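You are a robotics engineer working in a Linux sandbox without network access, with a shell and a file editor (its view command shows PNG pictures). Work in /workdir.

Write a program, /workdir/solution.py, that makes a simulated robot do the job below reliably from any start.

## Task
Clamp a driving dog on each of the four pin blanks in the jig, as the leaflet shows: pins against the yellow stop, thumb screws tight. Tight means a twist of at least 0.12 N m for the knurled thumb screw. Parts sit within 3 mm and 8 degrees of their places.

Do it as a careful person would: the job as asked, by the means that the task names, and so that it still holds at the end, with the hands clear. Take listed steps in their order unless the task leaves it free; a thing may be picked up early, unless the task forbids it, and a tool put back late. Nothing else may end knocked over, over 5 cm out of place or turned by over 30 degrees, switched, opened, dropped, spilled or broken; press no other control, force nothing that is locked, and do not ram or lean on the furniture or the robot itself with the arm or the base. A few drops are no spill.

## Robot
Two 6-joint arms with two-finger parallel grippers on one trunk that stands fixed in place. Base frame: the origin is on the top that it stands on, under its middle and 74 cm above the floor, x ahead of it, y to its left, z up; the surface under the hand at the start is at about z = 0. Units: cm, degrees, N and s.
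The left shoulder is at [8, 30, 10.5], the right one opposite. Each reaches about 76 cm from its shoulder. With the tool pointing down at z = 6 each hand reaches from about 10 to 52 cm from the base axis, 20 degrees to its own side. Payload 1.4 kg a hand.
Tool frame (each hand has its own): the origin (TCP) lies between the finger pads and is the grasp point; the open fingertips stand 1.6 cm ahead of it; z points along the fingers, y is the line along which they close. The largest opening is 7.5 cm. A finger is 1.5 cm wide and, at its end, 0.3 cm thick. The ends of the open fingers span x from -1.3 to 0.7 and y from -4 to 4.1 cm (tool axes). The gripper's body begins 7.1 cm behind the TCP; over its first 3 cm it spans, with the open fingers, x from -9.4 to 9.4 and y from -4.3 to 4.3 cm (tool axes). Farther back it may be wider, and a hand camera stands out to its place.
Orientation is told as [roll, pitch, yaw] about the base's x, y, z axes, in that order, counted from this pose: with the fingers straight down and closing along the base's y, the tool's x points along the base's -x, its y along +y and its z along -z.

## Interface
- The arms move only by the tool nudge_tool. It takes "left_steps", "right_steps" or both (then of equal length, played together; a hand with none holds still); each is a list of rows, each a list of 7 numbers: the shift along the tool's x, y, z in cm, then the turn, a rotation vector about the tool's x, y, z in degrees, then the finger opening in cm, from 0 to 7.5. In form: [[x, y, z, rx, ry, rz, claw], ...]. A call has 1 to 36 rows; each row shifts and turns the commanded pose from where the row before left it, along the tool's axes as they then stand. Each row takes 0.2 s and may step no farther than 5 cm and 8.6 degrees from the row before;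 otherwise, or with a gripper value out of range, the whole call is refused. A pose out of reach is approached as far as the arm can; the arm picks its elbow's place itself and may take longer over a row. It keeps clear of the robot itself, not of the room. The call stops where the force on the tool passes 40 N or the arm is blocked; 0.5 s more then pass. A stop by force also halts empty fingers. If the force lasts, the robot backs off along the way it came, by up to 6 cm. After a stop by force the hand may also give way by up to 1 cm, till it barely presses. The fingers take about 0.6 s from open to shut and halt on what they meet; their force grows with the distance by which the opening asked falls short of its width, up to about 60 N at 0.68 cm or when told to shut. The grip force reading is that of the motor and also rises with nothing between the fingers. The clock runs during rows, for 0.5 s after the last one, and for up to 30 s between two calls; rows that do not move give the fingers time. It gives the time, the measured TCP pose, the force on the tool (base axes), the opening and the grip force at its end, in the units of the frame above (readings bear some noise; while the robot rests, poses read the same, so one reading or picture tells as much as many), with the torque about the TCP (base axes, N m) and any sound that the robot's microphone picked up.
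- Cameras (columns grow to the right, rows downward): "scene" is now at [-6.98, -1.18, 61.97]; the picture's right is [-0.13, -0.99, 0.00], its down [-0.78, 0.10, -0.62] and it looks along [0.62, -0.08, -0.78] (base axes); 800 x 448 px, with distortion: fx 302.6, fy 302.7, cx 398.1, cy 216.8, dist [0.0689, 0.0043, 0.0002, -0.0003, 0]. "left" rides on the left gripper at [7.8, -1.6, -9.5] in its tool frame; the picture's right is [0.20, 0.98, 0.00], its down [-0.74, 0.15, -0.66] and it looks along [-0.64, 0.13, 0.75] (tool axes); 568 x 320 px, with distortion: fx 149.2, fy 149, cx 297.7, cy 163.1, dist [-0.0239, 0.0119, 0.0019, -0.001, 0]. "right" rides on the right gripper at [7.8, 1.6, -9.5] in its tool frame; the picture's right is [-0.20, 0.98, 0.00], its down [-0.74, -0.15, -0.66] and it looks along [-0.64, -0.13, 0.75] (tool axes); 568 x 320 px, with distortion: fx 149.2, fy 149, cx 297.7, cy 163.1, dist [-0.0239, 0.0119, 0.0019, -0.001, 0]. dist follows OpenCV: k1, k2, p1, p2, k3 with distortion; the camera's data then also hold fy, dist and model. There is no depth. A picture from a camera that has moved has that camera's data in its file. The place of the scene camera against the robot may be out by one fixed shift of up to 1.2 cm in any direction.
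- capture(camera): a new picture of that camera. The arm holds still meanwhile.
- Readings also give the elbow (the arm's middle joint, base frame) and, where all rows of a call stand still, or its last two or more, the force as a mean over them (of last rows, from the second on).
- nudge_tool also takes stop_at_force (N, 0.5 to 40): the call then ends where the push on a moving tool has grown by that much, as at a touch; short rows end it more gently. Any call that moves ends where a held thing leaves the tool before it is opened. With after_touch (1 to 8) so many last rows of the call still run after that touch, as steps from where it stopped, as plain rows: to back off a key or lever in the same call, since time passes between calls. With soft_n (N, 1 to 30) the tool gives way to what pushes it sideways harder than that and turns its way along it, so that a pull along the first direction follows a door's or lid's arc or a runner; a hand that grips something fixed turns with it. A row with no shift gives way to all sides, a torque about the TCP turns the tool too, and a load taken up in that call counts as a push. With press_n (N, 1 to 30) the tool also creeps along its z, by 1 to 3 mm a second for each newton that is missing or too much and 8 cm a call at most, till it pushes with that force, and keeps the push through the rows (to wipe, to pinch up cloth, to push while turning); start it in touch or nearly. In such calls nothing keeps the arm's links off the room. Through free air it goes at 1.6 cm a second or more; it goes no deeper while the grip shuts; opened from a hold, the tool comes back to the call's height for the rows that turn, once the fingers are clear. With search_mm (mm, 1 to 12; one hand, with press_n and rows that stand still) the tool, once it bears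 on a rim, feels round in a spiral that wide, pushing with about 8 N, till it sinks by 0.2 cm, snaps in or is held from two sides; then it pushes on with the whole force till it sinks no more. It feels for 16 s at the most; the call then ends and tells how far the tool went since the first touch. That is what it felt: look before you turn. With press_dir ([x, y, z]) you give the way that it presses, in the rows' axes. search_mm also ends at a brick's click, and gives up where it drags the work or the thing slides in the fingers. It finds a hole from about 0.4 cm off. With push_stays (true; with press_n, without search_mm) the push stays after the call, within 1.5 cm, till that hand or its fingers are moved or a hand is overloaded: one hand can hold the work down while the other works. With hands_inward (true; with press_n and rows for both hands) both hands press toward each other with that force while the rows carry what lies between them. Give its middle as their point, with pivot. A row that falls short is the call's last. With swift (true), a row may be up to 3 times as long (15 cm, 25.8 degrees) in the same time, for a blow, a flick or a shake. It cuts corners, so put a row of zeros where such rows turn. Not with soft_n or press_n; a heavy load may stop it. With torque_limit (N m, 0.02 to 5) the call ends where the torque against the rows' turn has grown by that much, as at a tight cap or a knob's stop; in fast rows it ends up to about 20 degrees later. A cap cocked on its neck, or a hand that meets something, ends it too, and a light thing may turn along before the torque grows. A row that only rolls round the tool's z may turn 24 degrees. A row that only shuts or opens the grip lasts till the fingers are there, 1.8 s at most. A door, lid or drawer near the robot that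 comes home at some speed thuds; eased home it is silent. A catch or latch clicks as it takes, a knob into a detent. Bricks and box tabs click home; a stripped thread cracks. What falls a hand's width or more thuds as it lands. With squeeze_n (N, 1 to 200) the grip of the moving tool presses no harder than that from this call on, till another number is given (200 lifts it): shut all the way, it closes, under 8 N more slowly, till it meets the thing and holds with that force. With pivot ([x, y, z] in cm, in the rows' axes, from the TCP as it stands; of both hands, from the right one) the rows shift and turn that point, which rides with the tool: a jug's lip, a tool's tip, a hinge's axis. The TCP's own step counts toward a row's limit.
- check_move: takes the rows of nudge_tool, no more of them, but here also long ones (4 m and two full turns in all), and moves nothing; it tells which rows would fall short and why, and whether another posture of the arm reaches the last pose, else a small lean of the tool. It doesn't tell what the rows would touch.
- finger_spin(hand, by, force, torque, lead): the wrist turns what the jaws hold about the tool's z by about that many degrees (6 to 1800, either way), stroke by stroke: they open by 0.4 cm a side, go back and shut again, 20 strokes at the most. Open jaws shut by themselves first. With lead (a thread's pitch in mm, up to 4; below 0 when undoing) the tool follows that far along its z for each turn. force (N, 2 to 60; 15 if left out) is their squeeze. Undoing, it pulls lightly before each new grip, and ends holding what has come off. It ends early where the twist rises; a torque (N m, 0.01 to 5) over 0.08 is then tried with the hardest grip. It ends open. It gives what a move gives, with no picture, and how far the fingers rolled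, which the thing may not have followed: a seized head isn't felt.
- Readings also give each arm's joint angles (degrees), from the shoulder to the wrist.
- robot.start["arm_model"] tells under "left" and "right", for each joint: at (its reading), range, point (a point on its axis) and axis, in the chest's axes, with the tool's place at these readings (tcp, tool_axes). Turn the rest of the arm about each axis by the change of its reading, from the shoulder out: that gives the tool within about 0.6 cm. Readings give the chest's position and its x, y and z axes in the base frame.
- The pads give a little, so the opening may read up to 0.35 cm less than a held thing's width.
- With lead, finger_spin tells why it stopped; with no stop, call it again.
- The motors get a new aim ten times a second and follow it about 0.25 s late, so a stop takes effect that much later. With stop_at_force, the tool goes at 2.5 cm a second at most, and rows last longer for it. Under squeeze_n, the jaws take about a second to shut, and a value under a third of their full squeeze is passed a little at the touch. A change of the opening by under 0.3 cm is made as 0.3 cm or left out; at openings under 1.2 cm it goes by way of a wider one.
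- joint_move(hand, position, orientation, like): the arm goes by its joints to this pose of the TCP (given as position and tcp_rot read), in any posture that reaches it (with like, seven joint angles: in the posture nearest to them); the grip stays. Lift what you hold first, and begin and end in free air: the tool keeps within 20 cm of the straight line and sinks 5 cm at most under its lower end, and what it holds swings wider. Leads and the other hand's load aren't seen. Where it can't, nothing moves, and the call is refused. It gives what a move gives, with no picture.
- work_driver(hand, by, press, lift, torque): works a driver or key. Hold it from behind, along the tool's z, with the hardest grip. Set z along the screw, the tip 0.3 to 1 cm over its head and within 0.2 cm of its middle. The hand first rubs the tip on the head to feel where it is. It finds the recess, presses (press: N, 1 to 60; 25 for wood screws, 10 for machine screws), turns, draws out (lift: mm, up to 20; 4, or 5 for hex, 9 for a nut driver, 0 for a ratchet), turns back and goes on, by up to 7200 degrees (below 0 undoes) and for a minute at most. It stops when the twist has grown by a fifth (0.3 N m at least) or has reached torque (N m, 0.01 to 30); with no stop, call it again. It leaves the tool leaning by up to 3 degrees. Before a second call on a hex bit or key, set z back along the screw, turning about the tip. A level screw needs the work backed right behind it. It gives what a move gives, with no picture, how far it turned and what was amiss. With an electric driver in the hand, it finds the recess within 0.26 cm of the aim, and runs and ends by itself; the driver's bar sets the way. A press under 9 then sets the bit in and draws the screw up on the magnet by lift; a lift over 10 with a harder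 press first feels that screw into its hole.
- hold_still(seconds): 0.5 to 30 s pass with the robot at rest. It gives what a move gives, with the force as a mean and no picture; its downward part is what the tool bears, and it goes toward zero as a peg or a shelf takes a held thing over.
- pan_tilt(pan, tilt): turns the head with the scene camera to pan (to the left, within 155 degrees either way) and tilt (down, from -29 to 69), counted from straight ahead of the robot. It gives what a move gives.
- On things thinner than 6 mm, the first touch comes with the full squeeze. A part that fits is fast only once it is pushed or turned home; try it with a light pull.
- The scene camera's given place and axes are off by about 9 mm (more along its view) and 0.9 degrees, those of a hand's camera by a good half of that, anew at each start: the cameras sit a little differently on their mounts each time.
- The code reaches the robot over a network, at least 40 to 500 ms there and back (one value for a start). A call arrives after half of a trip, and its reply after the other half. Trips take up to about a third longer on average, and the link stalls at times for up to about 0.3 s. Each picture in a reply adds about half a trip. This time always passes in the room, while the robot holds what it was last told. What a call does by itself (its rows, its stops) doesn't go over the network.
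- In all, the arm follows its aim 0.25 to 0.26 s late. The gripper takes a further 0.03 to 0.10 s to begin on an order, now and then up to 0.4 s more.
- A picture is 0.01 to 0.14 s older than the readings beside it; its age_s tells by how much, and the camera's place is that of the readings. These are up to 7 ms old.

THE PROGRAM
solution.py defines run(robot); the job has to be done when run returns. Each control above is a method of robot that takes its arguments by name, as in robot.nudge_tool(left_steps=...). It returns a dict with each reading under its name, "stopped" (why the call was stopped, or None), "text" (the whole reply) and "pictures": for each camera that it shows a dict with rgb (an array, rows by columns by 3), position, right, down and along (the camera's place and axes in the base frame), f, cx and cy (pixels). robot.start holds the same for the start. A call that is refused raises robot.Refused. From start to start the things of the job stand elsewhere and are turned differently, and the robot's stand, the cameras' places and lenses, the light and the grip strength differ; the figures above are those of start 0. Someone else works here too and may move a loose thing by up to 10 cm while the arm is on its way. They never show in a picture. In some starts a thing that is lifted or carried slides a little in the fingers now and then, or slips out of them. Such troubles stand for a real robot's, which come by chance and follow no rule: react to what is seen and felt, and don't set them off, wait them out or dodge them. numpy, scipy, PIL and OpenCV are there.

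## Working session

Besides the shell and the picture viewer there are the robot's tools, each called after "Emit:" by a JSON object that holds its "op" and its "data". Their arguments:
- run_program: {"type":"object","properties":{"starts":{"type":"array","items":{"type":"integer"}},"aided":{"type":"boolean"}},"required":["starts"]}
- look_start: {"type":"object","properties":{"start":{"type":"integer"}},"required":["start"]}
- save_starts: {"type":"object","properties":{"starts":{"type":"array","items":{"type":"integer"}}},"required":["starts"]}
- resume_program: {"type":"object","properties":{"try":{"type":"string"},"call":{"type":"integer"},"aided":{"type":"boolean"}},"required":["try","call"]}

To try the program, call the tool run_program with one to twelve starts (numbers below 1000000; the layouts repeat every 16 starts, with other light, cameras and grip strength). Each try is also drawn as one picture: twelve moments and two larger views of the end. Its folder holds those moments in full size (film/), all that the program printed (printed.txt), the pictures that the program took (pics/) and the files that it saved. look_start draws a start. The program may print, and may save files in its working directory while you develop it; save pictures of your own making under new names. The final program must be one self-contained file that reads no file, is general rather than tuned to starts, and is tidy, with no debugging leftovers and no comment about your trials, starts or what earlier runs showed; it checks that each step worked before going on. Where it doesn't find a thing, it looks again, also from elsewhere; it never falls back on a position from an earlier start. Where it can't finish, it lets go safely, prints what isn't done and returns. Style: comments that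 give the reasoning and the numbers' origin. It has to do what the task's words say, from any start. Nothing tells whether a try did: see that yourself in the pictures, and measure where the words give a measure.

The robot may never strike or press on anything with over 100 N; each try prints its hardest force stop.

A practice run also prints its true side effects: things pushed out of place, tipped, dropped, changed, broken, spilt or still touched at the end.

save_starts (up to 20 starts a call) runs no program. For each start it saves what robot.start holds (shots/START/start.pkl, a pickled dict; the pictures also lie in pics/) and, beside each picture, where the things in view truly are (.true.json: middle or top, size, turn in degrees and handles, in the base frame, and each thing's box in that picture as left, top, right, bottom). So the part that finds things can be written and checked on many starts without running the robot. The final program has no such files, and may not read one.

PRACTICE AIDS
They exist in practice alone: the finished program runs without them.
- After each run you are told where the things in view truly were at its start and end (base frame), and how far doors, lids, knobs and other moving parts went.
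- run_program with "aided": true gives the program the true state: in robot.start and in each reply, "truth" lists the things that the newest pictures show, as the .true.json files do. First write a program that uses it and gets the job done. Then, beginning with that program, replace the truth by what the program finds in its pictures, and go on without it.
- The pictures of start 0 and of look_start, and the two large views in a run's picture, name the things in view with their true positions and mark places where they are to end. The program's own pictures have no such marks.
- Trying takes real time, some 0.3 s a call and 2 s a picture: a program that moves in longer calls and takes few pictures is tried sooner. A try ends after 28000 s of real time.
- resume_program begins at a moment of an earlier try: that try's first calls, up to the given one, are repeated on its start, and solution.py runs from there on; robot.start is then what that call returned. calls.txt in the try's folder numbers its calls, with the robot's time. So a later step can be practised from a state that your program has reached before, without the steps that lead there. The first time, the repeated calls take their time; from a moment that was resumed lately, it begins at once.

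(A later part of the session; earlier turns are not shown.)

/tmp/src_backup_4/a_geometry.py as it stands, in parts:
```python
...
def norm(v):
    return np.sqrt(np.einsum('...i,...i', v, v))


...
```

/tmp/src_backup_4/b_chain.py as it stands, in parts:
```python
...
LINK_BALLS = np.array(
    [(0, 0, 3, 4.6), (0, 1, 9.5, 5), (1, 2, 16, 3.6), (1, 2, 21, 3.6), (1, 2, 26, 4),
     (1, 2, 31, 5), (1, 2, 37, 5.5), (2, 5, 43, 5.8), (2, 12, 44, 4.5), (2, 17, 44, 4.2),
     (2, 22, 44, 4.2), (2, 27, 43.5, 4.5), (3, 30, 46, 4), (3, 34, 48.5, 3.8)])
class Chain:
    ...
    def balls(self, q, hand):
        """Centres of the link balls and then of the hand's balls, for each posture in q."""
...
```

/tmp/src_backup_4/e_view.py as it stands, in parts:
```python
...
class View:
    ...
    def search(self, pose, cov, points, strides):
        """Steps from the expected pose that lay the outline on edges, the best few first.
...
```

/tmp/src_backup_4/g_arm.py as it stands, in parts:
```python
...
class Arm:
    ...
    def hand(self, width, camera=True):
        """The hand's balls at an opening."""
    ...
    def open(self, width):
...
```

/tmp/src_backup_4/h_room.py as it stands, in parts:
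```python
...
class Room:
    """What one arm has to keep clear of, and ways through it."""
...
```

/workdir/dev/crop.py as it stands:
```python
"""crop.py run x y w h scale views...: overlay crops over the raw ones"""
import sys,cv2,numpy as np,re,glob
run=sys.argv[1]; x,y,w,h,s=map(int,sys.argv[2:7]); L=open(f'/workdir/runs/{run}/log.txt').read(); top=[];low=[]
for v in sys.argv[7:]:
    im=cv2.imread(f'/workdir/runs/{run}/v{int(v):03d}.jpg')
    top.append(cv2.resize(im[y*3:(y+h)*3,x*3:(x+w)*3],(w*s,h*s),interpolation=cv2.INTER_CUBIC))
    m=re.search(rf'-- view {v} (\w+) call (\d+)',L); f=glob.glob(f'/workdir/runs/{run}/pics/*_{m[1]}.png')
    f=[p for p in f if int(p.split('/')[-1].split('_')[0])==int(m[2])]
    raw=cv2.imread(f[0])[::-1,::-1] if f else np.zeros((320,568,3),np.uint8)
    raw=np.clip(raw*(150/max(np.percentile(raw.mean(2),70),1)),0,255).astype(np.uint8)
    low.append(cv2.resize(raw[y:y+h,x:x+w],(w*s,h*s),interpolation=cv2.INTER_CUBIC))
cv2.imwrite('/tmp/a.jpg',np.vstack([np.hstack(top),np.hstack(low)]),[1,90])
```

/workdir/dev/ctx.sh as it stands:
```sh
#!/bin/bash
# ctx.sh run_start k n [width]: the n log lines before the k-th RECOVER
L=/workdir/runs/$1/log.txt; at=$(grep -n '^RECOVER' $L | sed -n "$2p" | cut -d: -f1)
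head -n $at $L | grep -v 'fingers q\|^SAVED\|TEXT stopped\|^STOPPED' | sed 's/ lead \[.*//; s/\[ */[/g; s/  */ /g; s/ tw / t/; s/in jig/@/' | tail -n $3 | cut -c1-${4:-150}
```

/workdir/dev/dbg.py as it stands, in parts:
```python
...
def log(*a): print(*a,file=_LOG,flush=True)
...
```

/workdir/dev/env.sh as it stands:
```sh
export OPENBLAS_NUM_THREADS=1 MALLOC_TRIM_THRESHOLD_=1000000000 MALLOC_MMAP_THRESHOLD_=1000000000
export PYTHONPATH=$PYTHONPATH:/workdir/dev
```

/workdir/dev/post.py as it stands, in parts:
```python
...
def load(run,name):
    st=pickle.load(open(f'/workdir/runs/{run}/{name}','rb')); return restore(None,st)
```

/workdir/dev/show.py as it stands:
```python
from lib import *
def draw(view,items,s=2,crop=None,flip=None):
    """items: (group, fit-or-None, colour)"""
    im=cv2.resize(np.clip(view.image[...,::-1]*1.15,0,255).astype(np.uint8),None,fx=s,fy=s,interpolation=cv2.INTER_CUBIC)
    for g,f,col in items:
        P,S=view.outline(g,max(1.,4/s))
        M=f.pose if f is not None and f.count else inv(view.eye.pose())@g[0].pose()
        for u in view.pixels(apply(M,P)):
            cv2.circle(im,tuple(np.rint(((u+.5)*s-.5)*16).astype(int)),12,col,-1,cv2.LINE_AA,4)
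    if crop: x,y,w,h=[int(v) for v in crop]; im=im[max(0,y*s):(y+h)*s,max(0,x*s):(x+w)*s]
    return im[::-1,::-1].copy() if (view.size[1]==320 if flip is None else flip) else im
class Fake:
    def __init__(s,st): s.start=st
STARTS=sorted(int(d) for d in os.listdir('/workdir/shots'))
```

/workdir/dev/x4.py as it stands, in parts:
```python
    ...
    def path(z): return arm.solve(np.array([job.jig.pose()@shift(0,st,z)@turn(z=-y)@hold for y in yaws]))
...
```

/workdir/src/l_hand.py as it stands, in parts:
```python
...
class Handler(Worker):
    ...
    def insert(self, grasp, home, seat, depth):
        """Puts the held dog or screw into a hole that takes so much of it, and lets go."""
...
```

View /tmp/a.jpg

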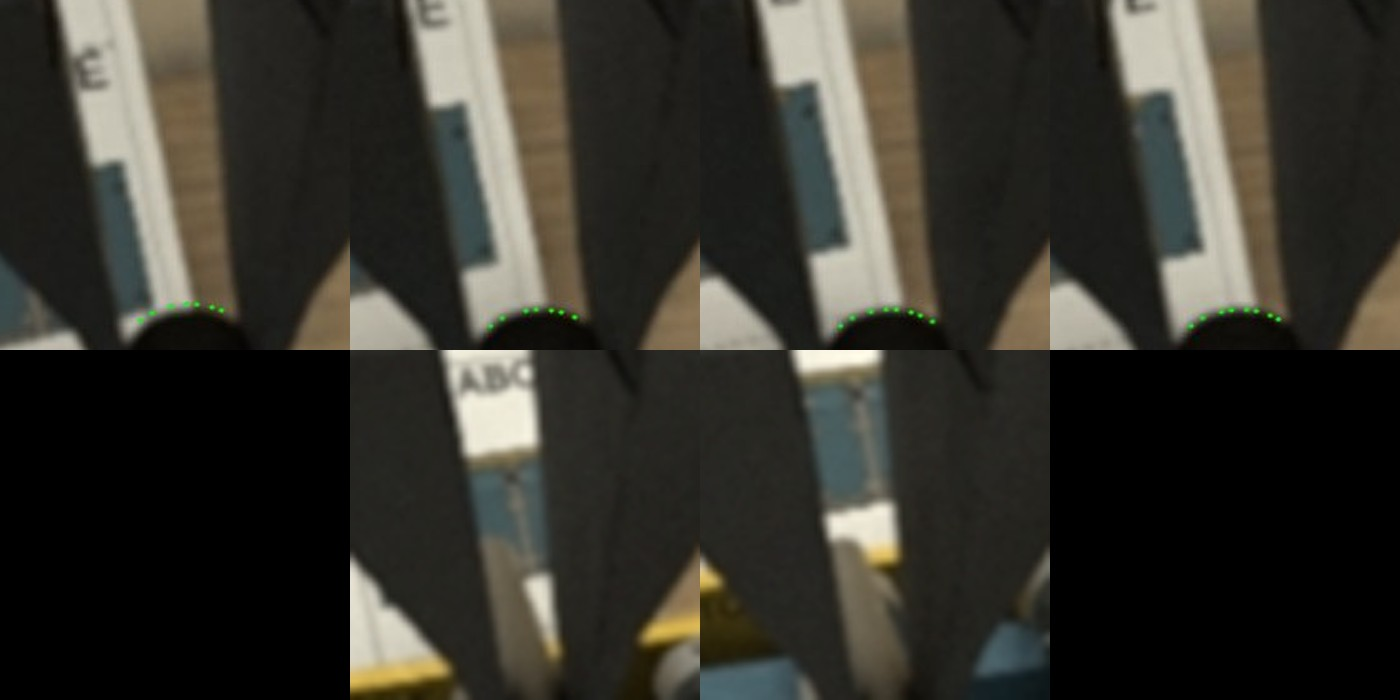

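```bash
cd /workdir; . dev/env.sh; ls runs/030_start209/pics | head -8; ls runs/030_start209/pics | wc -l; grep -c -- "-- view" runs/030_start209/log.txt; sed -i 's/==int(m\[2\])\]/==int(v)-3]/' dev/crop.py;  python dev/crop.py 030_start209 235 145 70 70 5 106 107 108 112
```

```text
000_left.json
000_left.png
000_right.json
000_right.png
000_scene.json
000_scene.png
004_right.json
004_right.png
252
126
```

View /tmp/a.jpg

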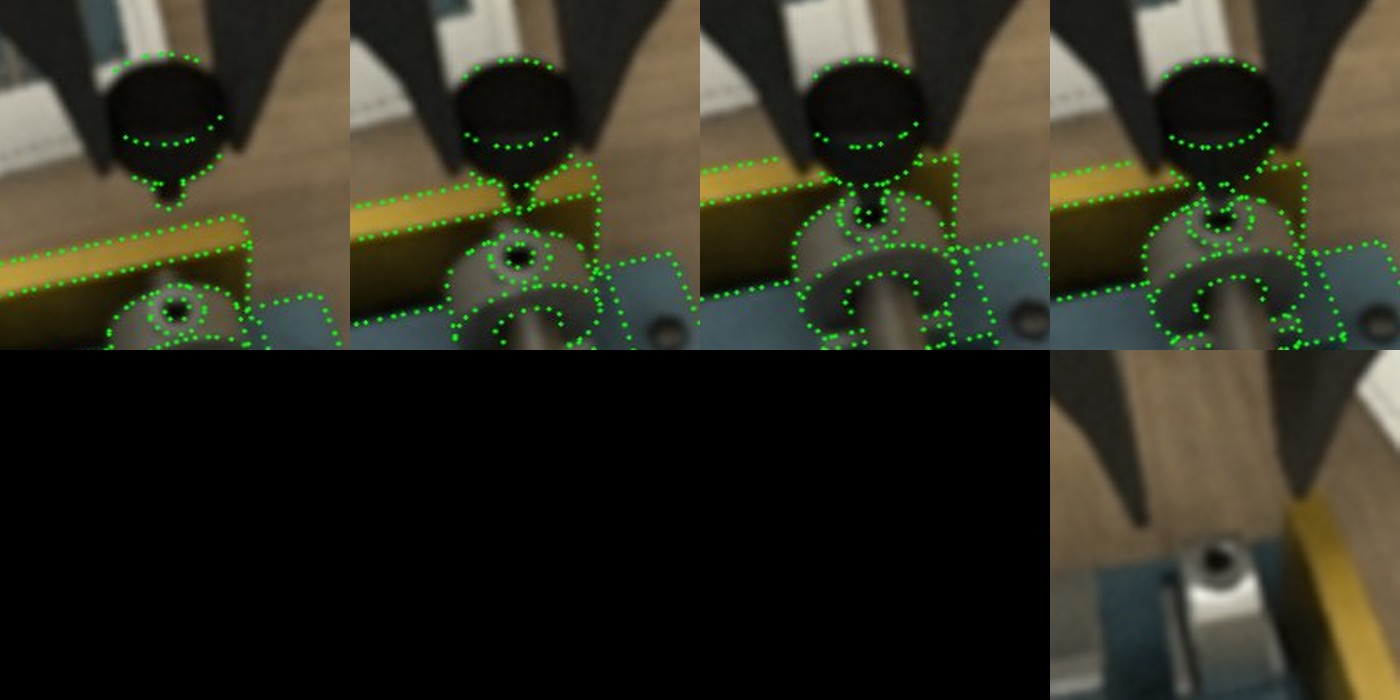

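```bash
cd /workdir; . dev/env.sh; dev/ctx.sh 030_start204 1 26 170; grep -h "TEXT" runs/030_start20[245]/log.txt | grep -v "torque\|held thing" | cut -c1-230 | sed 's/[0-9.]\+/N/g' | sort | uniq -c | sort -rn | head -12
```

```text
 pin q=0.55 n=67 s=0.1 moved [-0.01 0. -0. -0. -0. -0. ] @ [-8.5 10.5 5.64] [57.3 -0. 0. ]
SLIDE right stroke 2.4 z [0.17 -0.15 -0.97]
 move right n=5 short [-0.13 0.52 0.54 -0.88 0.03 0.42] q [32.2 -35.2 129.8 79.8 102.2 32.3] t0.02 w 2.3
-- view 64 right call 204 [14.65 -26.05 11.49]
 jig q=0.58 n=456 s=2.3 moved [0.08 0.11 0.04 0.11 -0.15 0.17] z -0.01
 pin q=0.67 n=43 s=0.0 moved [-0. -0. -0. -0. 0. 0.] @ [-8.51 10.5 5.64] [57.3 -0. -0. ]
 move right n=1 short [-0.46 0.45 0.46 -0.9 0. -0.4 ] q [32.8 -35.2 129.8 79.8 102.2 33.1] t0.04 w 2.3
-- view 65 right call 206 [14.59 -25.95 11.43]
 jig q=0.58 n=446 s=0.8 moved [-0. -0.01 0.01 0.02 -0.04 -0.07] z -0.01
 pin q=0.64 n=45 s=0.1 moved [-0. -0. -0. 0. -0. -0.] @ [-8.52 10.5 5.64] [57.3 -0. -0. ]
 move right n=5 short [0.05 0.24 0.32 -0.89 -0.15 -0.05] q [30.1 -35.3 134.5 75.1 102.2 30.9] t-0.05 w 2.3
-- view 66 right call 208 [14.95 -26.39 9.41]
 jig q=0.58 n=364 s=0.4 moved [-0.01 -0.01 0. 0.01 0. -0.05] z -0.01
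 pin q=0.72 n=41 s=0.0 moved [-0.01 -0. -0. -0. 0. -0. ] @ [-8.53 10.5 5.64] [57.3 -0. -0. ]
 move right n=9 short [0. 0.63 0.28 -1.14 -0.05 0.21] q [27.9 -35.5 140. 69.2 102. 28.3] t-0.07 w 2.3
 move right n=1 short [-0. 1.32 -0. -0.98 0. -0. ] q [27.9 -35.4 140. 69.2 102. 28.4] t-0.05 w 2.3
 move right n=1 short [-0. 1.28 0. -0.92 -0. -0. ] q [27.9 -35.4 140. 69.1 102. 28.4] t-0.04 w 2.3
 move right n=1 short [0. 1.15 0. -0.89 0. 0. ] q [27.8 -35.3 140. 69.1 102. 28.3] t-0.05 w 2.3
 move right n=1 short [0. 1.15 0. -0.9 -0. 0. ] q [27.8 -35.3 140. 69.1 102. 28.3] t-0.02 w 2.3
 move right n=1 short [-0. 0.92 -0. -0.89 0. -0. ] q [28. -35.1 140. 69.1 102. 28.4] t0.02 w 2.3
 move right n=1 short [0. 0.47 0. -0.92 -0. 0. ] q [27.9 -34.7 140. 69.1 102. 28.4] t0.0 w 2.3
 move right n=1 short [0. -0. 0. -0.91 0. -0. ] q [27.8 -34.7 140. 69.1 102. 28.4] t-0.07 w 2.3
 move right n=1 short [0. 0. 0. -0.89 -0. 0. ] q [27.8 -34.7 140. 69. 102. 28.4] t-0.01 w 2.3
 move right n=1 short [0. 0. 0. -0.8 0. 0. ] q [27.6 -34.7 140. 68.9 102. 28.2] t-0.05 w 2.3
 trim left 0.419
RECOVER the fingers do not get round the pin ['fit_next', 'push_home', 'reach']
      5    TEXT left hand out of reach, approached as far as the arm can: row N (row N: joint N at its end (N is at the shoulder); short by N cm and N degrees)
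      2    TEXT right hand out of reach, approached as far as the arm can: row N (row N: the arm would meet the robot's body; short by N cm and N degrees)
      1    TEXT right hand out of reach, approached as far as the arm can: row N (row N: the arm can't take that pose from this posture; short by N cm and N degrees)
```

```bash
cd /workdir; . dev/env.sh; at=$(grep -n '^RECOVER' runs/030_start204/log.txt | head -1 | cut -d: -f1); head -n $at runs/030_start204/log.txt | grep "move right\|PLAN\|SLIDE\|grip\|TEXT" | tail -n 44 | head -32 | sed 's/\[ */[/g; s/  */ /g; s/move right//' | cut -c1-200
```

```text
  n=1 short [-0. 0. -0. -0.49 0. 0. ] q [-45.2 -14.1 134.1 74.1 64.5 -43.8] tw 0.02 w 2.27 lead [0.08 -0.83 -1.13 -1.95 -0.7 -0.04 1.45 1.65 2.05 0.5 1.09 1.7 ]
  n=1 short [-0. 0. 0. -0.57 0. 0. ] q [-45.1 -14.1 134.1 74.2 64.4 -43.8] tw -0.01 w 2.27 lead [0.08 -0.83 -1.13 -1.95 -0.7 -0.04 1.45 1.65 2.05 0.5 1.09 1.7 ]
  n=1 short [-0. 0.29 0. -0.5 0. -0. ] q [-45.1 -14. 134.1 74.1 64.4 -43.8] tw 0.02 w 2.27 lead [0.08 -0.83 -1.13 -1.95 -0.7 -0.04 1.45 1.8 2.05 0.5 1.09 1.7 ]
  n=1 short [-0. 0.06 -0. -0.51 0. 0. ] q [-45.1 -13.8 134.1 74.1 64.4 -43.8] tw 0.0 w 2.27 lead [0.08 -0.83 -1.13 -1.95 -0.7 -0.04 1.45 1.82 2.05 0.5 1.09 1.7 ]
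  n=1 short [0. 0. 0. -0.51 -0. 0. ] q [-45.2 -13.8 134.1 74.1 64.4 -43.8] tw -0.01 w 2.27 lead [0.08 -0.83 -1.13 -1.95 -0.7 -0.04 1.45 1.82 2.05 0.5 1.09 1.7 ]
 grip 1.12
  n=9 short [0.7 -0.06 0.91 -1.43 -0.73 0.66] q [-41.6 -14.4 132.2 72.1 64.8 -40. ] tw 0.0 w 1.12 lead [0.08 -0.83 -1.13 -1.95 -0.7 -0.04 1.45 1.82 2.05 0.5 1.09 1.7 ]
  n=8 short [1.05 -0.32 1.58 -1.58 0.11 1.1 ] q [-48.4 -12.9 120.7 85. 66. -47.2] tw -0.05 w 2.34 lead [0.33 -0.83 -0.88 -1.95 -0.7 0.21 1.45 1.67 2.05 0.25 1.14 1.7 ]
PLAN pin 2 -> 10.5 right w=1.2 hold [0.83 0. 1. ] z [0.13 -0.03 -0.99]
  n=26 short [-1.16 0.49 0.79 -0.62 -1.03 -1.49] q [77.7 -0.2 113.4 63. 97.3 -88. ] tw -0.09 w 2.34 lead [0.33 -0.83 -0.63 -1.95 -0.7 -0.04 1.2 1.91 2.05 0.25 0.89 1.7 ]
  n=2 short [-1.07 0.39 -0.61 -0.6 -0.78 -0.93] q [77.4 0.3 114.6 62.9 97.1 -88.6] tw 0.02 w 2.34 lead [0.08 -0.83 -0.63 -1.95 -0.95 -0.29 1.2 2.05 1.8 0.25 0.89 1.7 ]
  n=3 short [-0.77 0.28 -0.18 -0.97 -0.67 -0.68] q [76.4 1.6 117.7 58.6 97.1 -89.2] tw -0.04 w 2.34 lead [-0.17 -0.83 -0.63 -1.95 -1.2 -0.54 1.2 2.05 1.71 0.25 0.89 1.7 ]
  n=6 short [-0.5 0.79 -0.61 -0.7 -0.49 -0.25] q [75.6 3. 122.1 52.4 96.9 -90.2] tw 0.03 w 2.34 lead [-0.42 -0.83 -0.63 -1.95 -1.44 -0.67 1.2 2.05 1.46 0.25 0.89 1.7 ]
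  n=1 short [0. 0.37 0. -0.75 -0. 0. ] q [75.6 3. 122.1 51.7 97. -90.2] tw -0.01 w 2.34 lead [-0.42 -0.83 -0.63 -1.95 -1.44 -0.67 1.2 2.05 1.46 0.25 0.89 1.7 ]
  n=1 short [-0. 0.37 -0. -0.64 -0. -0. ] q [75.6 3. 122.1 51.6 97. -90.2] tw 0.01 w 2.34 lead [-0.42 -0.83 -0.63 -1.95 -1.44 -0.67 1.2 2.05 1.46 0.25 0.89 1.7 ]
  n=1 short [-0. 0.36 0. -0.64 -0. 0. ] q [75.6 3. 122.1 51.6 97. -90.2] tw -0.02 w 2.34 lead [-0.42 -0.83 -0.63 -1.95 -1.44 -0.67 1.2 2.05 1.46 0.25 0.89 1.7 ]
  n=1 short [-0. 0.34 0. -0.61 -0. 0. ] q [75.7 3. 122.1 51.6 97. -90.2] tw -0.02 w 2.34 lead [-0.42 -0.83 -0.63 -1.95 -1.44 -0.67 1.2 2.05 1.46 0.25 0.89 1.7 ]
  n=1 short [0. 0.39 -0. -0.39 -0. 0. ] q [75.6 3. 122.1 51.4 97. -90.2] tw -0.03 w 2.34 lead [-0.42 -0.83 -0.63 -1.95 -1.44 -0.67 1.2 2.05 1.46 0.25 0.89 1.7 ]
  n=1 short [-0. 0.38 -0. -0.41 -0. -0. ] q [75.7 3. 122.1 51.4 97. -90.2] tw 0.0 w 2.34 lead [-0.42 -0.83 -0.63 -1.95 -1.44 -0.67 1.2 2.05 1.46 0.25 0.89 1.7 ]
  n=1 short [0. 0.34 0. -0.45 0. -0. ] q [75.6 3. 122.1 51.4 97. -90.2] tw 0.02 w 2.34 lead [-0.42 -0.83 -0.63 -1.95 -1.44 -0.67 1.2 2.05 1.46 0.25 0.89 1.7 ]
  n=1 short [-0. 0.35 0. -0.45 -0. 0. ] q [75.7 3. 122.1 51.4 97. -90.2] tw 0.04 w 2.34 lead [-0.42 -0.83 -0.63 -1.95 -1.44 -0.67 1.2 2.05 1.46 0.25 0.89 1.7 ]
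  n=1 short [0. 0.38 -0. -0.41 -0. 0. ] q [75.7 3. 122.1 51.4 97. -90.2] tw -0.02 w 2.34 lead [-0.42 -0.83 -0.63 -1.95 -1.44 -0.67 1.2 2.05 1.46 0.25 0.89 1.7 ]
 grip 1.12
  n=5 short [-0.4 0.74 -0.43 -0.92 0. -0.07] q [75.7 0.3 118.5 58.2 96.9 -90.3] tw 0.02 w 1.12 lead [-0.62 -0.58 -0.85 -1.95 -1.44 -0.7 1.2 2.05 1.46 -0. 0.89 1.7 ]
  n=25 short [0.85 0.41 0.76 -0.52 0.44 0.25] q [9.9 -23.4 118.1 79.6 90.7 12.7] tw 0.02 w 1.12 lead [-0.37 -0.37 -0.85 -1.95 -1.22 -0.7 1.2 2.05 1.71 -0.05 0.89 1.7 ]
  n=3 short [0.07 0.65 0.59 -0.86 -0.54 -0.38] q [11.4 -24.2 127.6 71.2 91.6 13.5] tw -0.03 w 1.12 lead [-0.37 -0.12 -0.85 -1.95 -1.22 -0.7 1.23 2.05 1.96 -0.05 0.64 1.51]
  n=8 short [0.37 0.56 0.48 0.1 0.23 -0.29] q [13. -31. 132.6 72.3 90.7 15.5] tw -0.12 w 1.12 lead [-0.37 -0.05 -0.85 -1.95 -1.11 -0.7 1.42 2.05 2.05 0. 0.64 1.36]
  n=11 short [0.8 1. 0.87 0.02 0.19 0.99] q [10.4 -22.3 131.4 72. 89.1 12.1] tw -0.02 w 1.12 lead [-0.12 -0.05 -0.6 -1.94 -1.01 -0.45 1.42 2.05 2.05 0. 0.64 1.36]
  n=13 short [-0.11 0.8 0.22 -0.13 -0.06 -0.19] q [10.8 -17.1 133.1 70.3 88.8 12.6] tw -0.03 w 1.12 lead [-0.12 -0.05 -0.6 -1.94 -1.01 -0.45 1.42 2.05 2.05 0. 0.64 1.36]
  n=8 short [0.54 0.54 0.68 -0.72 -0.28 0.72] q [9.7 -17.5 122. 81.6 89.1 11.5] tw -0.02 w 2.3 lead [0.13 -0.05 -0.35 -1.94 -1.01 -0.2 1.42 2.05 2.05 -0.05 0.5 1.36]
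SLIDE right stroke 2.4 z [0.17 -0.15 -0.97]
  n=5 short [-0.13 0.52 0.54 -0.88 0.03 0.42] q [32.2 -35.2 129.8 79.8 102.2 32.3] tw 0.02 w 2.3 lead [0.13 -0.05 -0.35 -1.95 -1.01 -0.2 1.36 2.05 2.05 -0.05 0.51 1.57]
```

```bash
cd /workdir; . dev/env.sh; cat > dev/leads.py <<'E'
import re,sys,glob,numpy as np
np.set_printoptions(precision=1,suppress=True,linewidth=200)
for f in sorted(glob.glob(f'/workdir/runs/{sys.argv[1]}*/log.txt')):
    R={'left':[],'right':[]}
    for l in open(f):
        m=re.search(r'move (\w+) .*q \[(.*?)\].*lead \[(.*?)\]',l)
        if m: R[m[1]].append(np.r_[np.array(m[3].split(),float).reshape(2,6).mean(0),np.array(m[2].split(),float)])
    for s,v in R.items():
        v=np.array(v)
        if len(v)>30:
            if len(sys.argv)>2:
                for k in range(0,len(v),int(sys.argv[2])): print(s,k,v[k,:6],v[k,6:].round())
            else: print(f.split('/')[-2],s[0],len(v),'max',abs(v[:,:6]).max(0),'end',v[-20:,:6].mean(0))
E
python dev/leads.py 030; python dev/leads.py 030_start204 12 | head -24
```

```text
030_start200 l 87 max [0.2 0.4 0.6 0.2 0.2 0.2] end [-0.1  0.1 -0.3  0.1  0.   0. ]
030_start200 r 260 max [0.1 0.5 0.4 0.4 0.2 0.3] end [-0.  -0.3 -0.1 -0.1 -0.  -0.3]
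030_start201 l 47 max [0.2 0.4 0.4 0.4 0.2 0.2] end [-0.  -0.3 -0.1 -0.2 -0.   0.1]
030_start201 r 284 max [0.3 0.5 0.5 0.4 0.3 0.4] end [ 0.   0.  -0.5 -0.1 -0.1 -0.3]
030_start202 l 83 max [0.1 0.3 0.6 0.3 0.3 0.3] end [-0.  -0.1 -0.3  0.1  0.   0.1]
030_start202 r 291 max [0.3 0.6 0.6 0.4 0.5 0.4] end [-0.   0.  -0.5  0.  -0.  -0.2]
030_start203 l 73 max [0.1 0.6 0.3 0.5 0.2 0.1] end [ 0.  -0.2  0.  -0.2  0.1  0.1]
030_start203 r 225 max [0.4 0.6 0.7 0.6 0.9 0.6] end [-0.4  0.5 -0.7  0.6 -0.8 -0.6]
030_start204 r 211 max [0.9 1.  1.  1.  0.5 1. ] end [ 0.7  1.   1.  -1.   0.2  0.7]
030_start205 l 79 max [0.1 0.2 0.7 0.3 0.2 0.2] end [ 0.  -0.1 -0.5  0.   0.   0.1]
030_start205 r 207 max [0.2 0.4 0.5 0.6 0.3 0.3] end [-0.1 -0.2 -0.2 -0.1 -0.1 -0.1]
030_start206 l 102 max [0.1 0.4 0.6 0.6 0.4 0.2] end [-0.  -0.2 -0.2 -0.2 -0.2  0.1]
030_start206 r 306 max [0.1 0.4 0.6 0.6 0.3 0.3] end [ 0.   0.  -0.3  0.1 -0.2 -0.2]
030_start207 l 115 max [0.1 0.4 0.6 0.4 0.2 0.1] end [ 0.  -0.2 -0.3 -0.  -0.1 -0. ]
030_start207 r 346 max [0.2 0.5 0.5 0.6 0.5 0.4] end [-0.  -0.  -0.1  0.  -0.3 -0.2]
030_start208 l 82 max [0.1 0.3 0.6 0.5 0.4 0.1] end [-0.1 -0.1 -0.3 -0.1 -0.1 -0.1]
030_start208 r 319 max [0.1 0.4 0.5 0.5 0.2 0.4] end [ 0.  -0.1 -0.2  0.2 -0.1 -0.2]
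030_start209 l 46 max [0.2 0.5 0.5 0.2 0.1 0.1] end [-0.  -0.1 -0.2 -0.1  0.   0.1]
030_start209 r 192 max [0.2 0.4 0.6 0.3 0.4 0.2] end [-0.1 -0.1 -0.2 -0.  -0.  -0. ]
030_start210 l 186 max [0.1 0.5 0.5 0.5 0.5 0.3] end [-0.  -0.2  0.1 -0.1  0.1  0.2]
030_start210 r 265 max [0.3 0.5 0.7 0.6 0.3 0.3] end [-0.  -0.1 -0.5  0.2 -0.2 -0.2]
030_start211 r 324 max [0.2 0.4 0.4 0.3 0.2 0.5] end [-0.1 -0.  -0.2 -0.  -0.1 -0.4]
right 0 [ 0.  -0.1  0.1  0.  -0.   0.1] [-62.  26.  76.  76.  92.  41.]
right 12 [ 0.1 -0.3 -0.2  0.   0.3  0.1] [ 21. -17. 124.  70.  90. -67.]
right 24 [ 0.1 -0.2 -0.2 -0.1  0.  -0. ] [-34. -10. 115.  71.  97.  59.]
right 36 [ 0.  -0.2 -0.2 -0.1 -0.1  0. ] [-53.  29.  81.  63.  98.  53.]
right 48 [-0.  -0.2 -0.1 -0.1 -0.1  0.1] [-56.  32.  69.  66. 103.  48.]
right 60 [ 0.1 -0.4 -0.  -0.2  0.1  0. ] [-42.  -7. 115.  59. 102.  48.]
right 72 [-0.  -0.1 -0.3  0.1 -0.2 -0. ] [-32. -22. 129.  72.  70. -33.]
right 84 [ 0.5  0.2  0.3 -0.5  0.2  0.6] [-52. -15. 124.  85.  66. -50.]
right 96 [ 0.8  0.5  0.5 -0.7  0.2  0.8] [-42. -14. 132.  72.  65. -40.]
right 108 [ 0.4  0.6  0.4 -0.8 -0.3  0.5] [ 76.   3. 122.  51.  97. -90.]
right 120 [ 0.6  1.   0.8 -1.  -0.3  0.6] [ 30. -35. 134.  75. 102.  31.]
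right 132 [ 0.6  1.   1.  -1.  -0.4  0.5] [ 33. -35. 130.  80. 102.  33.]
right 144 [ 0.5  1.   1.  -1.  -0.5  0.5] [ 32. -36. 130.  81. 102.  32.]
right 156 [ 0.6  1.   1.  -1.  -0.4  0.6] [ 27. -34. 140.  69. 101.  28.]
right 168 [ 0.7  1.   1.  -1.  -0.4  0.6] [ 28. -35. 140.  69. 102.  28.]
right 180 [ 0.7  1.   1.  -1.   0.5  0.6] [ 28. -35. 138.  71. 101.  28.]
right 192 [ 0.7  1.   1.  -1.   0.2  0.7] [ 28. -35. 140.  69. 102.  28.]
right 204 [ 0.7  1.   1.  -1.   0.4  0.7] [ 28. -35. 138.  71. 101.  28.]
```

```bash
cd /workdir; . dev/env.sh; grep "move right\|PLAN\|SLIDE\|grip\|TEXT\|STOP" runs/030_start204/log.txt | awk '/move right/{n++} n>=73 && n<=85' | sed 's/\[ */[/g; s/  */ /g; s/move right//; s/ lead.*//' | cut -c1-200; sed -n '118,140p' runs/030_start204/calls.txt | cut -c1-200
```

```text
  n=3 short [-0.07 0.07 -0.19 0.3 -0.5 0.21] q [-32.5 -21.9 128.8 72.2 69.7 -32.7] tw 0.01 w 1.12
  n=6 short [-0.2 0.23 0.04 0.77 -0.05 0.02] q [-38.6 -27. 132.7 74.9 69.6 -39.3] tw -0.03 w 1.12
  n=8 short [-0.28 -0.1 -0.14 0.81 -0.3 -0.02] q [-33. -19.8 132.3 73.1 74.1 -33. ] tw 0.04 w 1.12
  n=9 short [0.39 0.5 0.04 0.15 0.24 0.36] q [-31.6 -16.3 133.2 71.3 75.3 -30.9] tw 0.0 w 1.12
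  n=8 short [0.41 0.66 0.25 -0.86 0.36 0.33] q [-35.7 -16.4 122.7 82.8 75.6 -34.9] tw -0.01 w 2.3
SLIDE right stroke 1.6 z [0.17 0.45 -0.88]
  n=3 short [0.18 0.31 0.07 -0.49 0.4 -0.12] q [-51. -15.5 125. 84.5 66. -49.4] tw -0.03 w 2.3
  n=1 short [0.16 0.16 0.13 -0.37 0.5 0.21] q [-50.8 -15.4 124.9 84.3 66.1 -49.8] tw -0.06 w 2.3
  n=4 short [0.54 0.31 0.33 -0.46 0.62 0.65] q [-48.7 -16.4 129.3 79.6 65.2 -47.5] tw 0.04 w 2.3
  n=9 short [1.04 0.49 0.8 -0.82 0.17 0.8 ] q [-45.6 -17.1 134.3 73.5 64.8 -44. ] tw -0.04 w 2.3
  n=1 short [0. 0.21 -0. 0. 0.01 -0. ] q [-45.6 -14.4 134.3 73.5 64.3 -43.9] tw -0.02 w 2.3
 grip 1.18
  n=9 short [0.65 -0.1 0.66 -0.54 -0.23 0.62] q [-41.7 -14.3 132.5 71.2 64.3 -40. ] tw 0.06 w 1.15
  n=8 short [1.05 -0.11 1.21 -1.37 0.12 1.18] q [-48.5 -13.2 121.4 84.1 65.6 -47.4] tw -0.02 w 2.27
SLIDE right stroke 1.6 z [0.17 0.45 -0.88]
  n=2 short [0.75 -0.65 0.75 -1.08 0.14 0.69] q [-51.5 -14.7 124.3 85.1 66.4 -50.3] tw -0.04 w 2.27
118 228.8 s nudge_tool
119 228.9 s capture
120 231.1 s nudge_tool
121 231.2 s capture
122 233.8 s nudge_tool
123 234.0 s capture
124 237.2 s nudge_tool
125 238.8 s nudge_tool
126 240.9 s nudge_tool
127 244.2 s nudge_tool
128 244.3 s capture
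129 247.4 s nudge_tool
130 247.6 s capture
131 251.2 s nudge_tool
132 251.3 s capture
133 255.1 s nudge_tool
134 255.2 s capture
135 259.3 s nudge_tool
136 260.4 s nudge_tool
137 261.6 s nudge_tool
138 264.3 s nudge_tool
139 264.4 s capture
140 269.9 s nudge_tool
```

```bash
cd /workdir; . dev/env.sh; cat dev/post.py; cat > /tmp/t.py <<'E'
import sys,re,glob; sys.path.insert(0,'/workdir/dev')
from post import *
E
cat > /tmp/t2.py <<'E'
import re,glob,numpy as np
S=[]
for f in sorted(glob.glob('/workdir/runs/030*/log.txt')):
    if '204' in f: continue
    for l in open(f):
        m=re.search(r'move (\w+) n=(\d+) short \[(.*?)\] q .* w (\S+)',l)
        if m: S.append([int(m[2]),*np.array(m[3].split(),float)])
S=np.array(S); np.set_printoptions(precision=2,suppress=True)
for name,k in (('n=1',S[:,0]==1),('n>1',S[:,0]>1)):
    print(name,k.sum()); print(np.percentile(abs(S[k,1:]),[50,90,97,99],axis=0)); print([(t,(abs(S[k,1:]).max(1)>t).mean().round(2)) for t in (.5,.6,.7,.8,1)])
E
python /tmp/t2.py
```

```text
from show import *
_o=open
def open_(p,*a): return _o('/tmp/log.txt',*a) if p=='log.txt' else _o(p,*a)
exec(compile(_o('/workdir/dev/dbg.py').read().replace("open('log.txt','w')","sys.stdout"),'dbg','exec'),globals())
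def pic(run,name):
    d=json.load(open(f'/workdir/runs/{run}/pics/{name}.json')); d['rgb']=cv2.imread(f'/workdir/runs/{run}/pics/{name}.png')[...,::-1]
    return d
def load(run,name):
    st=pickle.load(open(f'/workdir/runs/{run}/{name}','rb')); return restore(None,st)
n=1 871
[[0.   0.   0.   0.09 0.02 0.  ]
 [0.   0.22 0.   0.29 0.15 0.  ]
 [0.09 0.34 0.19 0.42 0.22 0.15]
 [0.18 0.48 0.51 0.56 0.31 0.26]]
[(0.5, np.float64(0.04)), (0.6, np.float64(0.01)), (0.7, np.float64(0.01)), (0.8, np.float64(0.0)), (1, np.float64(0.0))]
n>1 3048
[[0.07 0.17 0.19 0.17 0.09 0.16]
 [0.21 0.48 0.61 0.55 0.36 0.57]
 [0.35 0.74 0.94 0.94 0.67 0.74]
 [0.48 1.05 1.28 1.56 1.09 0.82]]
[(0.5, np.float64(0.37)), (0.6, np.float64(0.26)), (0.7, np.float64(0.17)), (0.8, np.float64(0.11)), (1, np.float64(0.06))]
```

```bash
cd /workdir/dev; . ./env.sh; cat > /tmp/t.py <<'E'
import sys,re,glob; sys.path.insert(0,'/workdir/dev')
from post import *
job=load('030_start204','pin0.pkl'); arm=job.arms[1]
def selfgap(q,w):
    room=Room(job,arm,w); h=room.hand[room.outer]
    own,r=arm.chain.balls(np.array([q],float),h); L=len(LINK_BALLS)
    d=norm(own[0,L:,None]-own[0,:6])-h[:,3:4]-r[:6]
    i,j=np.unravel_index(d.argmin(),d.shape); return round(d.min(),2),h[i].round(1),j
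for q,w in [([-32.5,-21.9,128.8,72.2,69.7,-32.7],1.1),([-38.6,-27.,132.7,74.9,69.6,-39.3],1.1),([-33.,-19.8,132.3,73.1,74.1,-33.],1.1),([-31.6,-16.3,133.2,71.3,75.3,-30.9],1.1),([-35.7,-16.4,122.7,82.8,75.6,-34.9],2.3),([-51.,-15.5,125.,84.5,66.,-49.4],2.3),([-48.7,-16.4,129.3,79.6,65.2,-47.5],2.3),([-45.6,-17.1,134.3,73.5,64.8,-44.],2.3),([-45.6,-14.4,134.3,73.5,64.3,-43.9],2.3),([27.9,-35.5,140.,69.2,102.,28.3],2.3)]:
    print(q,selfgap(q,w))
# every run: least self gap
for f in sorted(glob.glob('/workdir/runs/0[23][0-9]_*/log.txt')):
    Q=[]
    for l in open(f):
        m=re.search(r'move right n=(\d+) short \[(.*?)\] q \[(.*?)\].* w (\S+) lead \[(.*?)\]',l)
        if m: Q.append(np.r_[np.array(m[3].split(),float),float(m[4]),abs(np.array(m[5].split(),float).reshape(2,6).mean(0)[[0,5]]).min()])
    if len(Q)>60:
        Q=np.array(Q); tight=Q[Q[:,2]>122]
        g=[selfgap(q[:6],q[6])[0] for q in tight]
        if g and (min(g)<1.6 or Q[:,7].max()>.35): print(f.split('/')[-2],min(g),tight[np.argmin(g),:6],'drift',Q[:,7].max().round(2))
E
python /tmp/t.py 2>&1 | tail -40; grep -B3 -A3 "would meet" ../runs/030_start20[25]/log.txt | grep "move\|TEXT" | sed 's/ lead.*//; s/  */ /g' | cut -c1-220
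```

```text
[-32.5, -21.9, 128.8, 72.2, 69.7, -32.7] (np.float64(1.91), array([ 8.4,  1.4, -9.7,  1.6]), np.int64(2))
[-38.6, -27.0, 132.7, 74.9, 69.6, -39.3] (np.float64(1.34), array([ 8.4,  1.4, -9.7,  1.6]), np.int64(2))
[-33.0, -19.8, 132.3, 73.1, 74.1, -33.0] (np.float64(1.1), array([ 8.4,  1.4, -9.7,  1.6]), np.int64(2))
[-31.6, -16.3, 133.2, 71.3, 75.3, -30.9] (np.float64(0.87), array([ 8.4,  1.4, -9.7,  1.6]), np.int64(2))
[-35.7, -16.4, 122.7, 82.8, 75.6, -34.9] (np.float64(3.11), array([ 8.4,  1.4, -9.7,  1.6]), np.int64(3))
[-51.0, -15.5, 125.0, 84.5, 66.0, -49.4] (np.float64(3.49), array([ 8.4,  1.4, -9.7,  1.6]), np.int64(2))
[-48.7, -16.4, 129.3, 79.6, 65.2, -47.5] (np.float64(2.47), array([ 8.4,  1.4, -9.7,  1.6]), np.int64(2))
[-45.6, -17.1, 134.3, 73.5, 64.8, -44.0] (np.float64(1.57), array([ 8.4,  1.4, -9.7,  1.6]), np.int64(2))
[-45.6, -14.4, 134.3, 73.5, 64.3, -43.9] (np.float64(1.5), array([ 8.4,  1.4, -9.7,  1.6]), np.int64(2))
[27.9, -35.5, 140.0, 69.2, 102.0, 28.3] (np.float64(1.46), array([ 8.4,  1.4, -9.7,  1.6]), np.int64(1))
020_start23 4.8 [  7.1 -13.5 126.7  58.2  91.5   5.4] drift 0.62
023_start3 1.02 [ 25.9 -30.2 139.3  68.1 101.4  23. ] drift 0.13
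024_start3 0.82 [-17.5  -9.  129.5  74.8  83.2 -20.1] drift 0.18
024_start9 1.46 [-24.  -12.8 136.1  51.6  89.3  -1.4] drift 0.27
025_start101 0.72 [-43.2 -19.7 139.9  51.1  92.7   8.8] drift 0.09
025_start104 0.74 [-45.6 -25.1 144.2  59.2  91.4  21.2] drift 0.12
025_start108 0.81 [-31.1 -16.2 132.7  72.   75.4 -30.3] drift 0.72
030_start200 0.64 [-45.7 -25.2 144.5  58.8  91.1  20.8] drift 0.15
030_start201 1.35 [-24.5 -13.7 136.5  51.2  88.3  -2. ] drift 0.18
030_start203 1.32 [-36.  -17.  138.5  53.4  93.   11.8] drift 0.41
030_start204 0.87 [-31.6 -16.3 133.2  71.3  75.3 -30.9] drift 0.89
030_start211 0.45 [ 12.2 -23.2 136.1  69.6  89.2  11.3] drift 0.14
../runs/030_start202/log.txt- fingers q=1.00 n=45 s=0.0 moved [-0. -0. 0. 0. -0. 0.] z 6.11
../runs/030_start202/log.txt- screw block q=0.91 n=148 s=1.1 moved [ 0.03 -0.02 0.02 -0.07 -0.05 0.05] z -0.04
../runs/030_start202/log.txt- screw q=0.94 n=34 s=0.1 moved [-0. -0. -0.01 0.09 0.01 0. ] z 2.64
../runs/030_start202/log.txt: TEXT right hand out of reach, approached as far as the arm can: row 4 (row 4: the arm would meet the robot's body; short by 0.4 cm and 0.0 degrees)
../runs/030_start202/log.txt-RECOVER right arm: out of reach ['fit_next', 'fetch', 'take', 'reach', 'straight', 'glide', 'move', 'send']
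../runs/030_start202/log.txt- move right n=7 short [-0.13 0.09 0.22 0.16 -0. -0.11] q [-43.5 -20.2 126.6 67.1 90. -0.3] tw 0.05 w 3.15
../runs/030_start205/log.txt- fingers q=0.91 n=42 s=0.0 moved [-0. 0. 0. -0. -0. 0.] z 6.16
../runs/030_start205/log.txt- screw block q=0.53 n=181 s=0.6 moved [-0.01 0. -0.03 0.04 -0.02 -0.06] z -0.02
../runs/030_start205/log.txt- screw q=0.42 n=33 s=0.0 moved [ 0. -0. -0. -0.02 0.04 -0. ] z 2.68
../runs/030_start205/log.txt: TEXT right hand out of reach, approached as far as the arm can: row 6 (row 6: the arm would meet the robot's body; short by 0.4 cm and 0.0 degrees)
../runs/030_start205/log.txt-RECOVER right arm: out of reach ['fit_next', 'fetch', 'take', 'reach', 'straight', 'glide', 'move', 'send']
../runs/030_start205/log.txt- move right n=7 short [-0.02 -0.04 0.01 0.08 -0. -0. ] q [-38.5 -20.1 128.5 64.1 90.8 -0.6] tw 0.02 w 3.24
```

```bash
cd /workdir; . dev/env.sh; at=$(grep -n '^HUNT' runs/030_start205/log.txt | head -1 | cut -d: -f1); tail -n +$((at-8)) runs/030_start205/log.txt | grep -v "^SAVED\|fingers q=\(1\|0.[89]\)" | sed 's/\[ */[/g; s/  */ /g; s/ lead.*//; s/short \[[^]]*\]//' | cut -c1-150 | head -64
```

```text
 jig q=0.65 n=573 s=0.4 moved [-0.09 -0.01 -0.03 -0.02 0.05 0.08] z -0.02
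 screw NOT SEEN q=0.03 n=27 s=0.0
 move right n=10  q [12.6 1.3 85.8 80.2 76. -45.4] tw -0.07 w 7.5
-- view 129 right call 429 [34.79 -23.93 19.88]
 jig q=0.58 n=654 s=1.8 moved [0.09 -0.01 0.05 0.11 -0.08 -0. ] z -0.02
 screw NOT SEEN q=0.13 n=27 s=0.2
HUNT screw [36.04 -21.92 9.05]
 move right n=5  q [21.8 21.1 81.4 78. 90.7 -19.1] tw 0.06 w 7.5
-- view 130 right call 431 [37.35 -20.92 11.7 ]
 jig q=0.63 n=1408 s=1.5 moved [-0.04 0.03 0.02 0.14 0.08 0.1 ] z -0.02
 dog block q=0.86 n=114 s=0.3 moved [-0.05 0.04 0. -0. -0.01 -0.1 ] z 0.03
 pin rest q=0.44 n=355 s=12.7 moved [-0.1 0.49 -0.1 0.04 0.12 0.31] z 0.01
 screw block NOT SEEN q=0.00 n=0 s=0.0
 leaflet q=0.89 n=115 s=15.5 moved [0.19 0.03 0.09 0.09 -0.05 -0.1 ] z 0.04
 move right n=13  q [9.7 16.8 87. 77.2 91.2 49.4] tw 0.07 w 7.5
-- view 131 right call 433 [37.13 -23. 11.76]
 jig q=0.68 n=1164 s=4.1 moved [0. 0.05 -0.06 -0.03 0.02 -0.06] z -0.02
 dog block q=0.69 n=68 s=0.3 moved [-0. 0.01 -0.02 -0.01 0.02 -0.01] z 0.02
 pin rest NOT SEEN q=0.00 n=0 s=0.0
 screw block q=0.77 n=139 s=1.6 moved [0.15 -0.07 -0.02 0. -0.02 0.05] z -0.05
 leaflet q=0.73 n=104 s=0.2 moved [-0. -0.01 -0. -0. -0. 0.04] z 0.04
 move right n=10  q [3.7 20.4 81.5 78. 91. 103.6] tw 0.08 w 7.5
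-- view 132 right call 435 [43.54 -25.04 12.1 ]
 jig q=0.62 n=1134 s=6.2 moved [-0. -0.04 -0.07 -0.07 0.05 -0.11] z -0.02
 dog block q=0.85 n=91 s=0.8 moved [-0. 0.02 -0.02 -0.01 0.02 -0.01] z 0.02
 pin rest NOT SEEN q=0.00 n=0 s=0.0
 screw block NOT SEEN q=0.00 n=0 s=0.0
 leaflet q=0.54 n=117 s=0.2 moved [0.01 -0.01 -0. -0.02 -0.01 -0.01] z 0.05
 move right n=27  q [20.6 31. 66. 83.4 90.9 -59.3] tw -0.13 w 7.5
-- view 133 right call 437 [43.95 -21.89 12.17]
 jig q=0.62 n=1231 s=1.4 moved [0.02 -0.09 0.02 0.01 0.03 0.05] z -0.01
 dog block NOT SEEN q=0.00 n=0 s=0.0
 pin rest NOT SEEN q=0.00 n=0 s=0.0
 screw block NOT SEEN q=0.00 n=0 s=0.0
 leaflet q=0.52 n=152 s=10.1 moved [-0.11 -0.05 -0.03 -0.04 -0.05 0.13] z 0.05
FOUND screw [43.73 -23.54 1.08] tilt 90.0
STOPOVER right w 2.18 z [0.21 -0.03 -0.98] -> [17.48 -14.35 1.09] [-1. 0. 0.]
 move left n=4  q [85.9 -22.4 109.6 84.5 92.3 -4.2] tw -0.08 w 2.34
 move right n=6  q [18.8 19.8 85.6 64. 95.9 -29.2] tw 0.1 w 3.3
-- view 134 right call 441 [42.61 -23.17 10.69]
 jig q=0.63 n=1357 s=5.8 moved [0.09 0.02 0.1 0.16 -0.14 -0.04] z -0.02
 dog block q=0.71 n=15 s=0.9 moved [0.02 -0.01 0.01 0. -0.02 -0.08] z 0.02
 pin rest q=0.56 n=415 s=3.0 moved [0.01 -0.03 -0.06 -0.01 0.07 -0.03] z -0.01
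 screw block NOT SEEN q=0.00 n=0 s=0.0
 leaflet q=0.87 n=166 s=1.6 moved [0.03 0.01 0.01 -0.01 -0.03 -0.01] z 0.06
 screw q=0.41 n=32 s=0.1 moved [-0.05 -0. 0.01 0.02 -0.77 -0. ] in jig [7.7 -4.93 1.11] [-38.74 -42.22 0.22]
 move right n=3  q [18.8 20.6 93.3 55.7 96.1 -27.9] tw -0.05 w 3.3
-- view 135 right call 443 [42.39 -23.2 6.72]
 jig q=0.64 n=1513 s=3.2 moved [0.01 -0.01 0.01 0.01 0.03 0.02] z -0.01
 dog block q=0.95 n=34 s=0.4 moved [0.01 -0.01 0. -0.01 -0.01 -0.02] z 0.01
 pin rest q=0.56 n=288 s=0.2 moved [0. 0.01 0. -0. -0.01 0.02] z -0.01
 screw block NOT SEEN q=0.00 n=0 s=0.0
 leaflet q=0.64 n=147 s=3.8 moved [0.02 -0. 0.02 0.01 -0.01 0.02] z 0.07
 screw NOT SEEN q=0.31 n=36 s=0.0
 move right n=3  q [18.4 22.3 95.4 51.5 96.1 -28.8] tw -0.04 w 3.3
-- view 136 right call 445 [43.02 -23.29 4.79]
 jig q=0.61 n=1516 s=2.9 moved [-0.02 0.01 -0.02 -0.02 0.07 -0. ] z -0.02
 dog block q=0.79 n=25 s=0.8 moved [0.01 -0.01 -0. -0.01 -0. -0.02] z 0.01
 pin rest q=0.50 n=250 s=0.4 moved [-0.01 -0. -0. 0. -0.01 -0. ] z -0.01
 screw block NOT SEEN q=0.00 n=0 s=0.0
 leaflet q=0.54 n=148 s=1.6 moved [0.01 -0. 0.01 0. -0.01 0. ] z 0.07
 screw q=0.41 n=39 s=0.1 moved [-0.01 -0. 0. 0.02 -0.37 -0. ] in jig [7.69 -4.92 1.11] [-39.02 -41.96 0.19]
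 move right n=5  q [18.1 25. 97.3 46.8 96.1 -28.4] tw 0.0 w 3.3
 trim left 0.052
```

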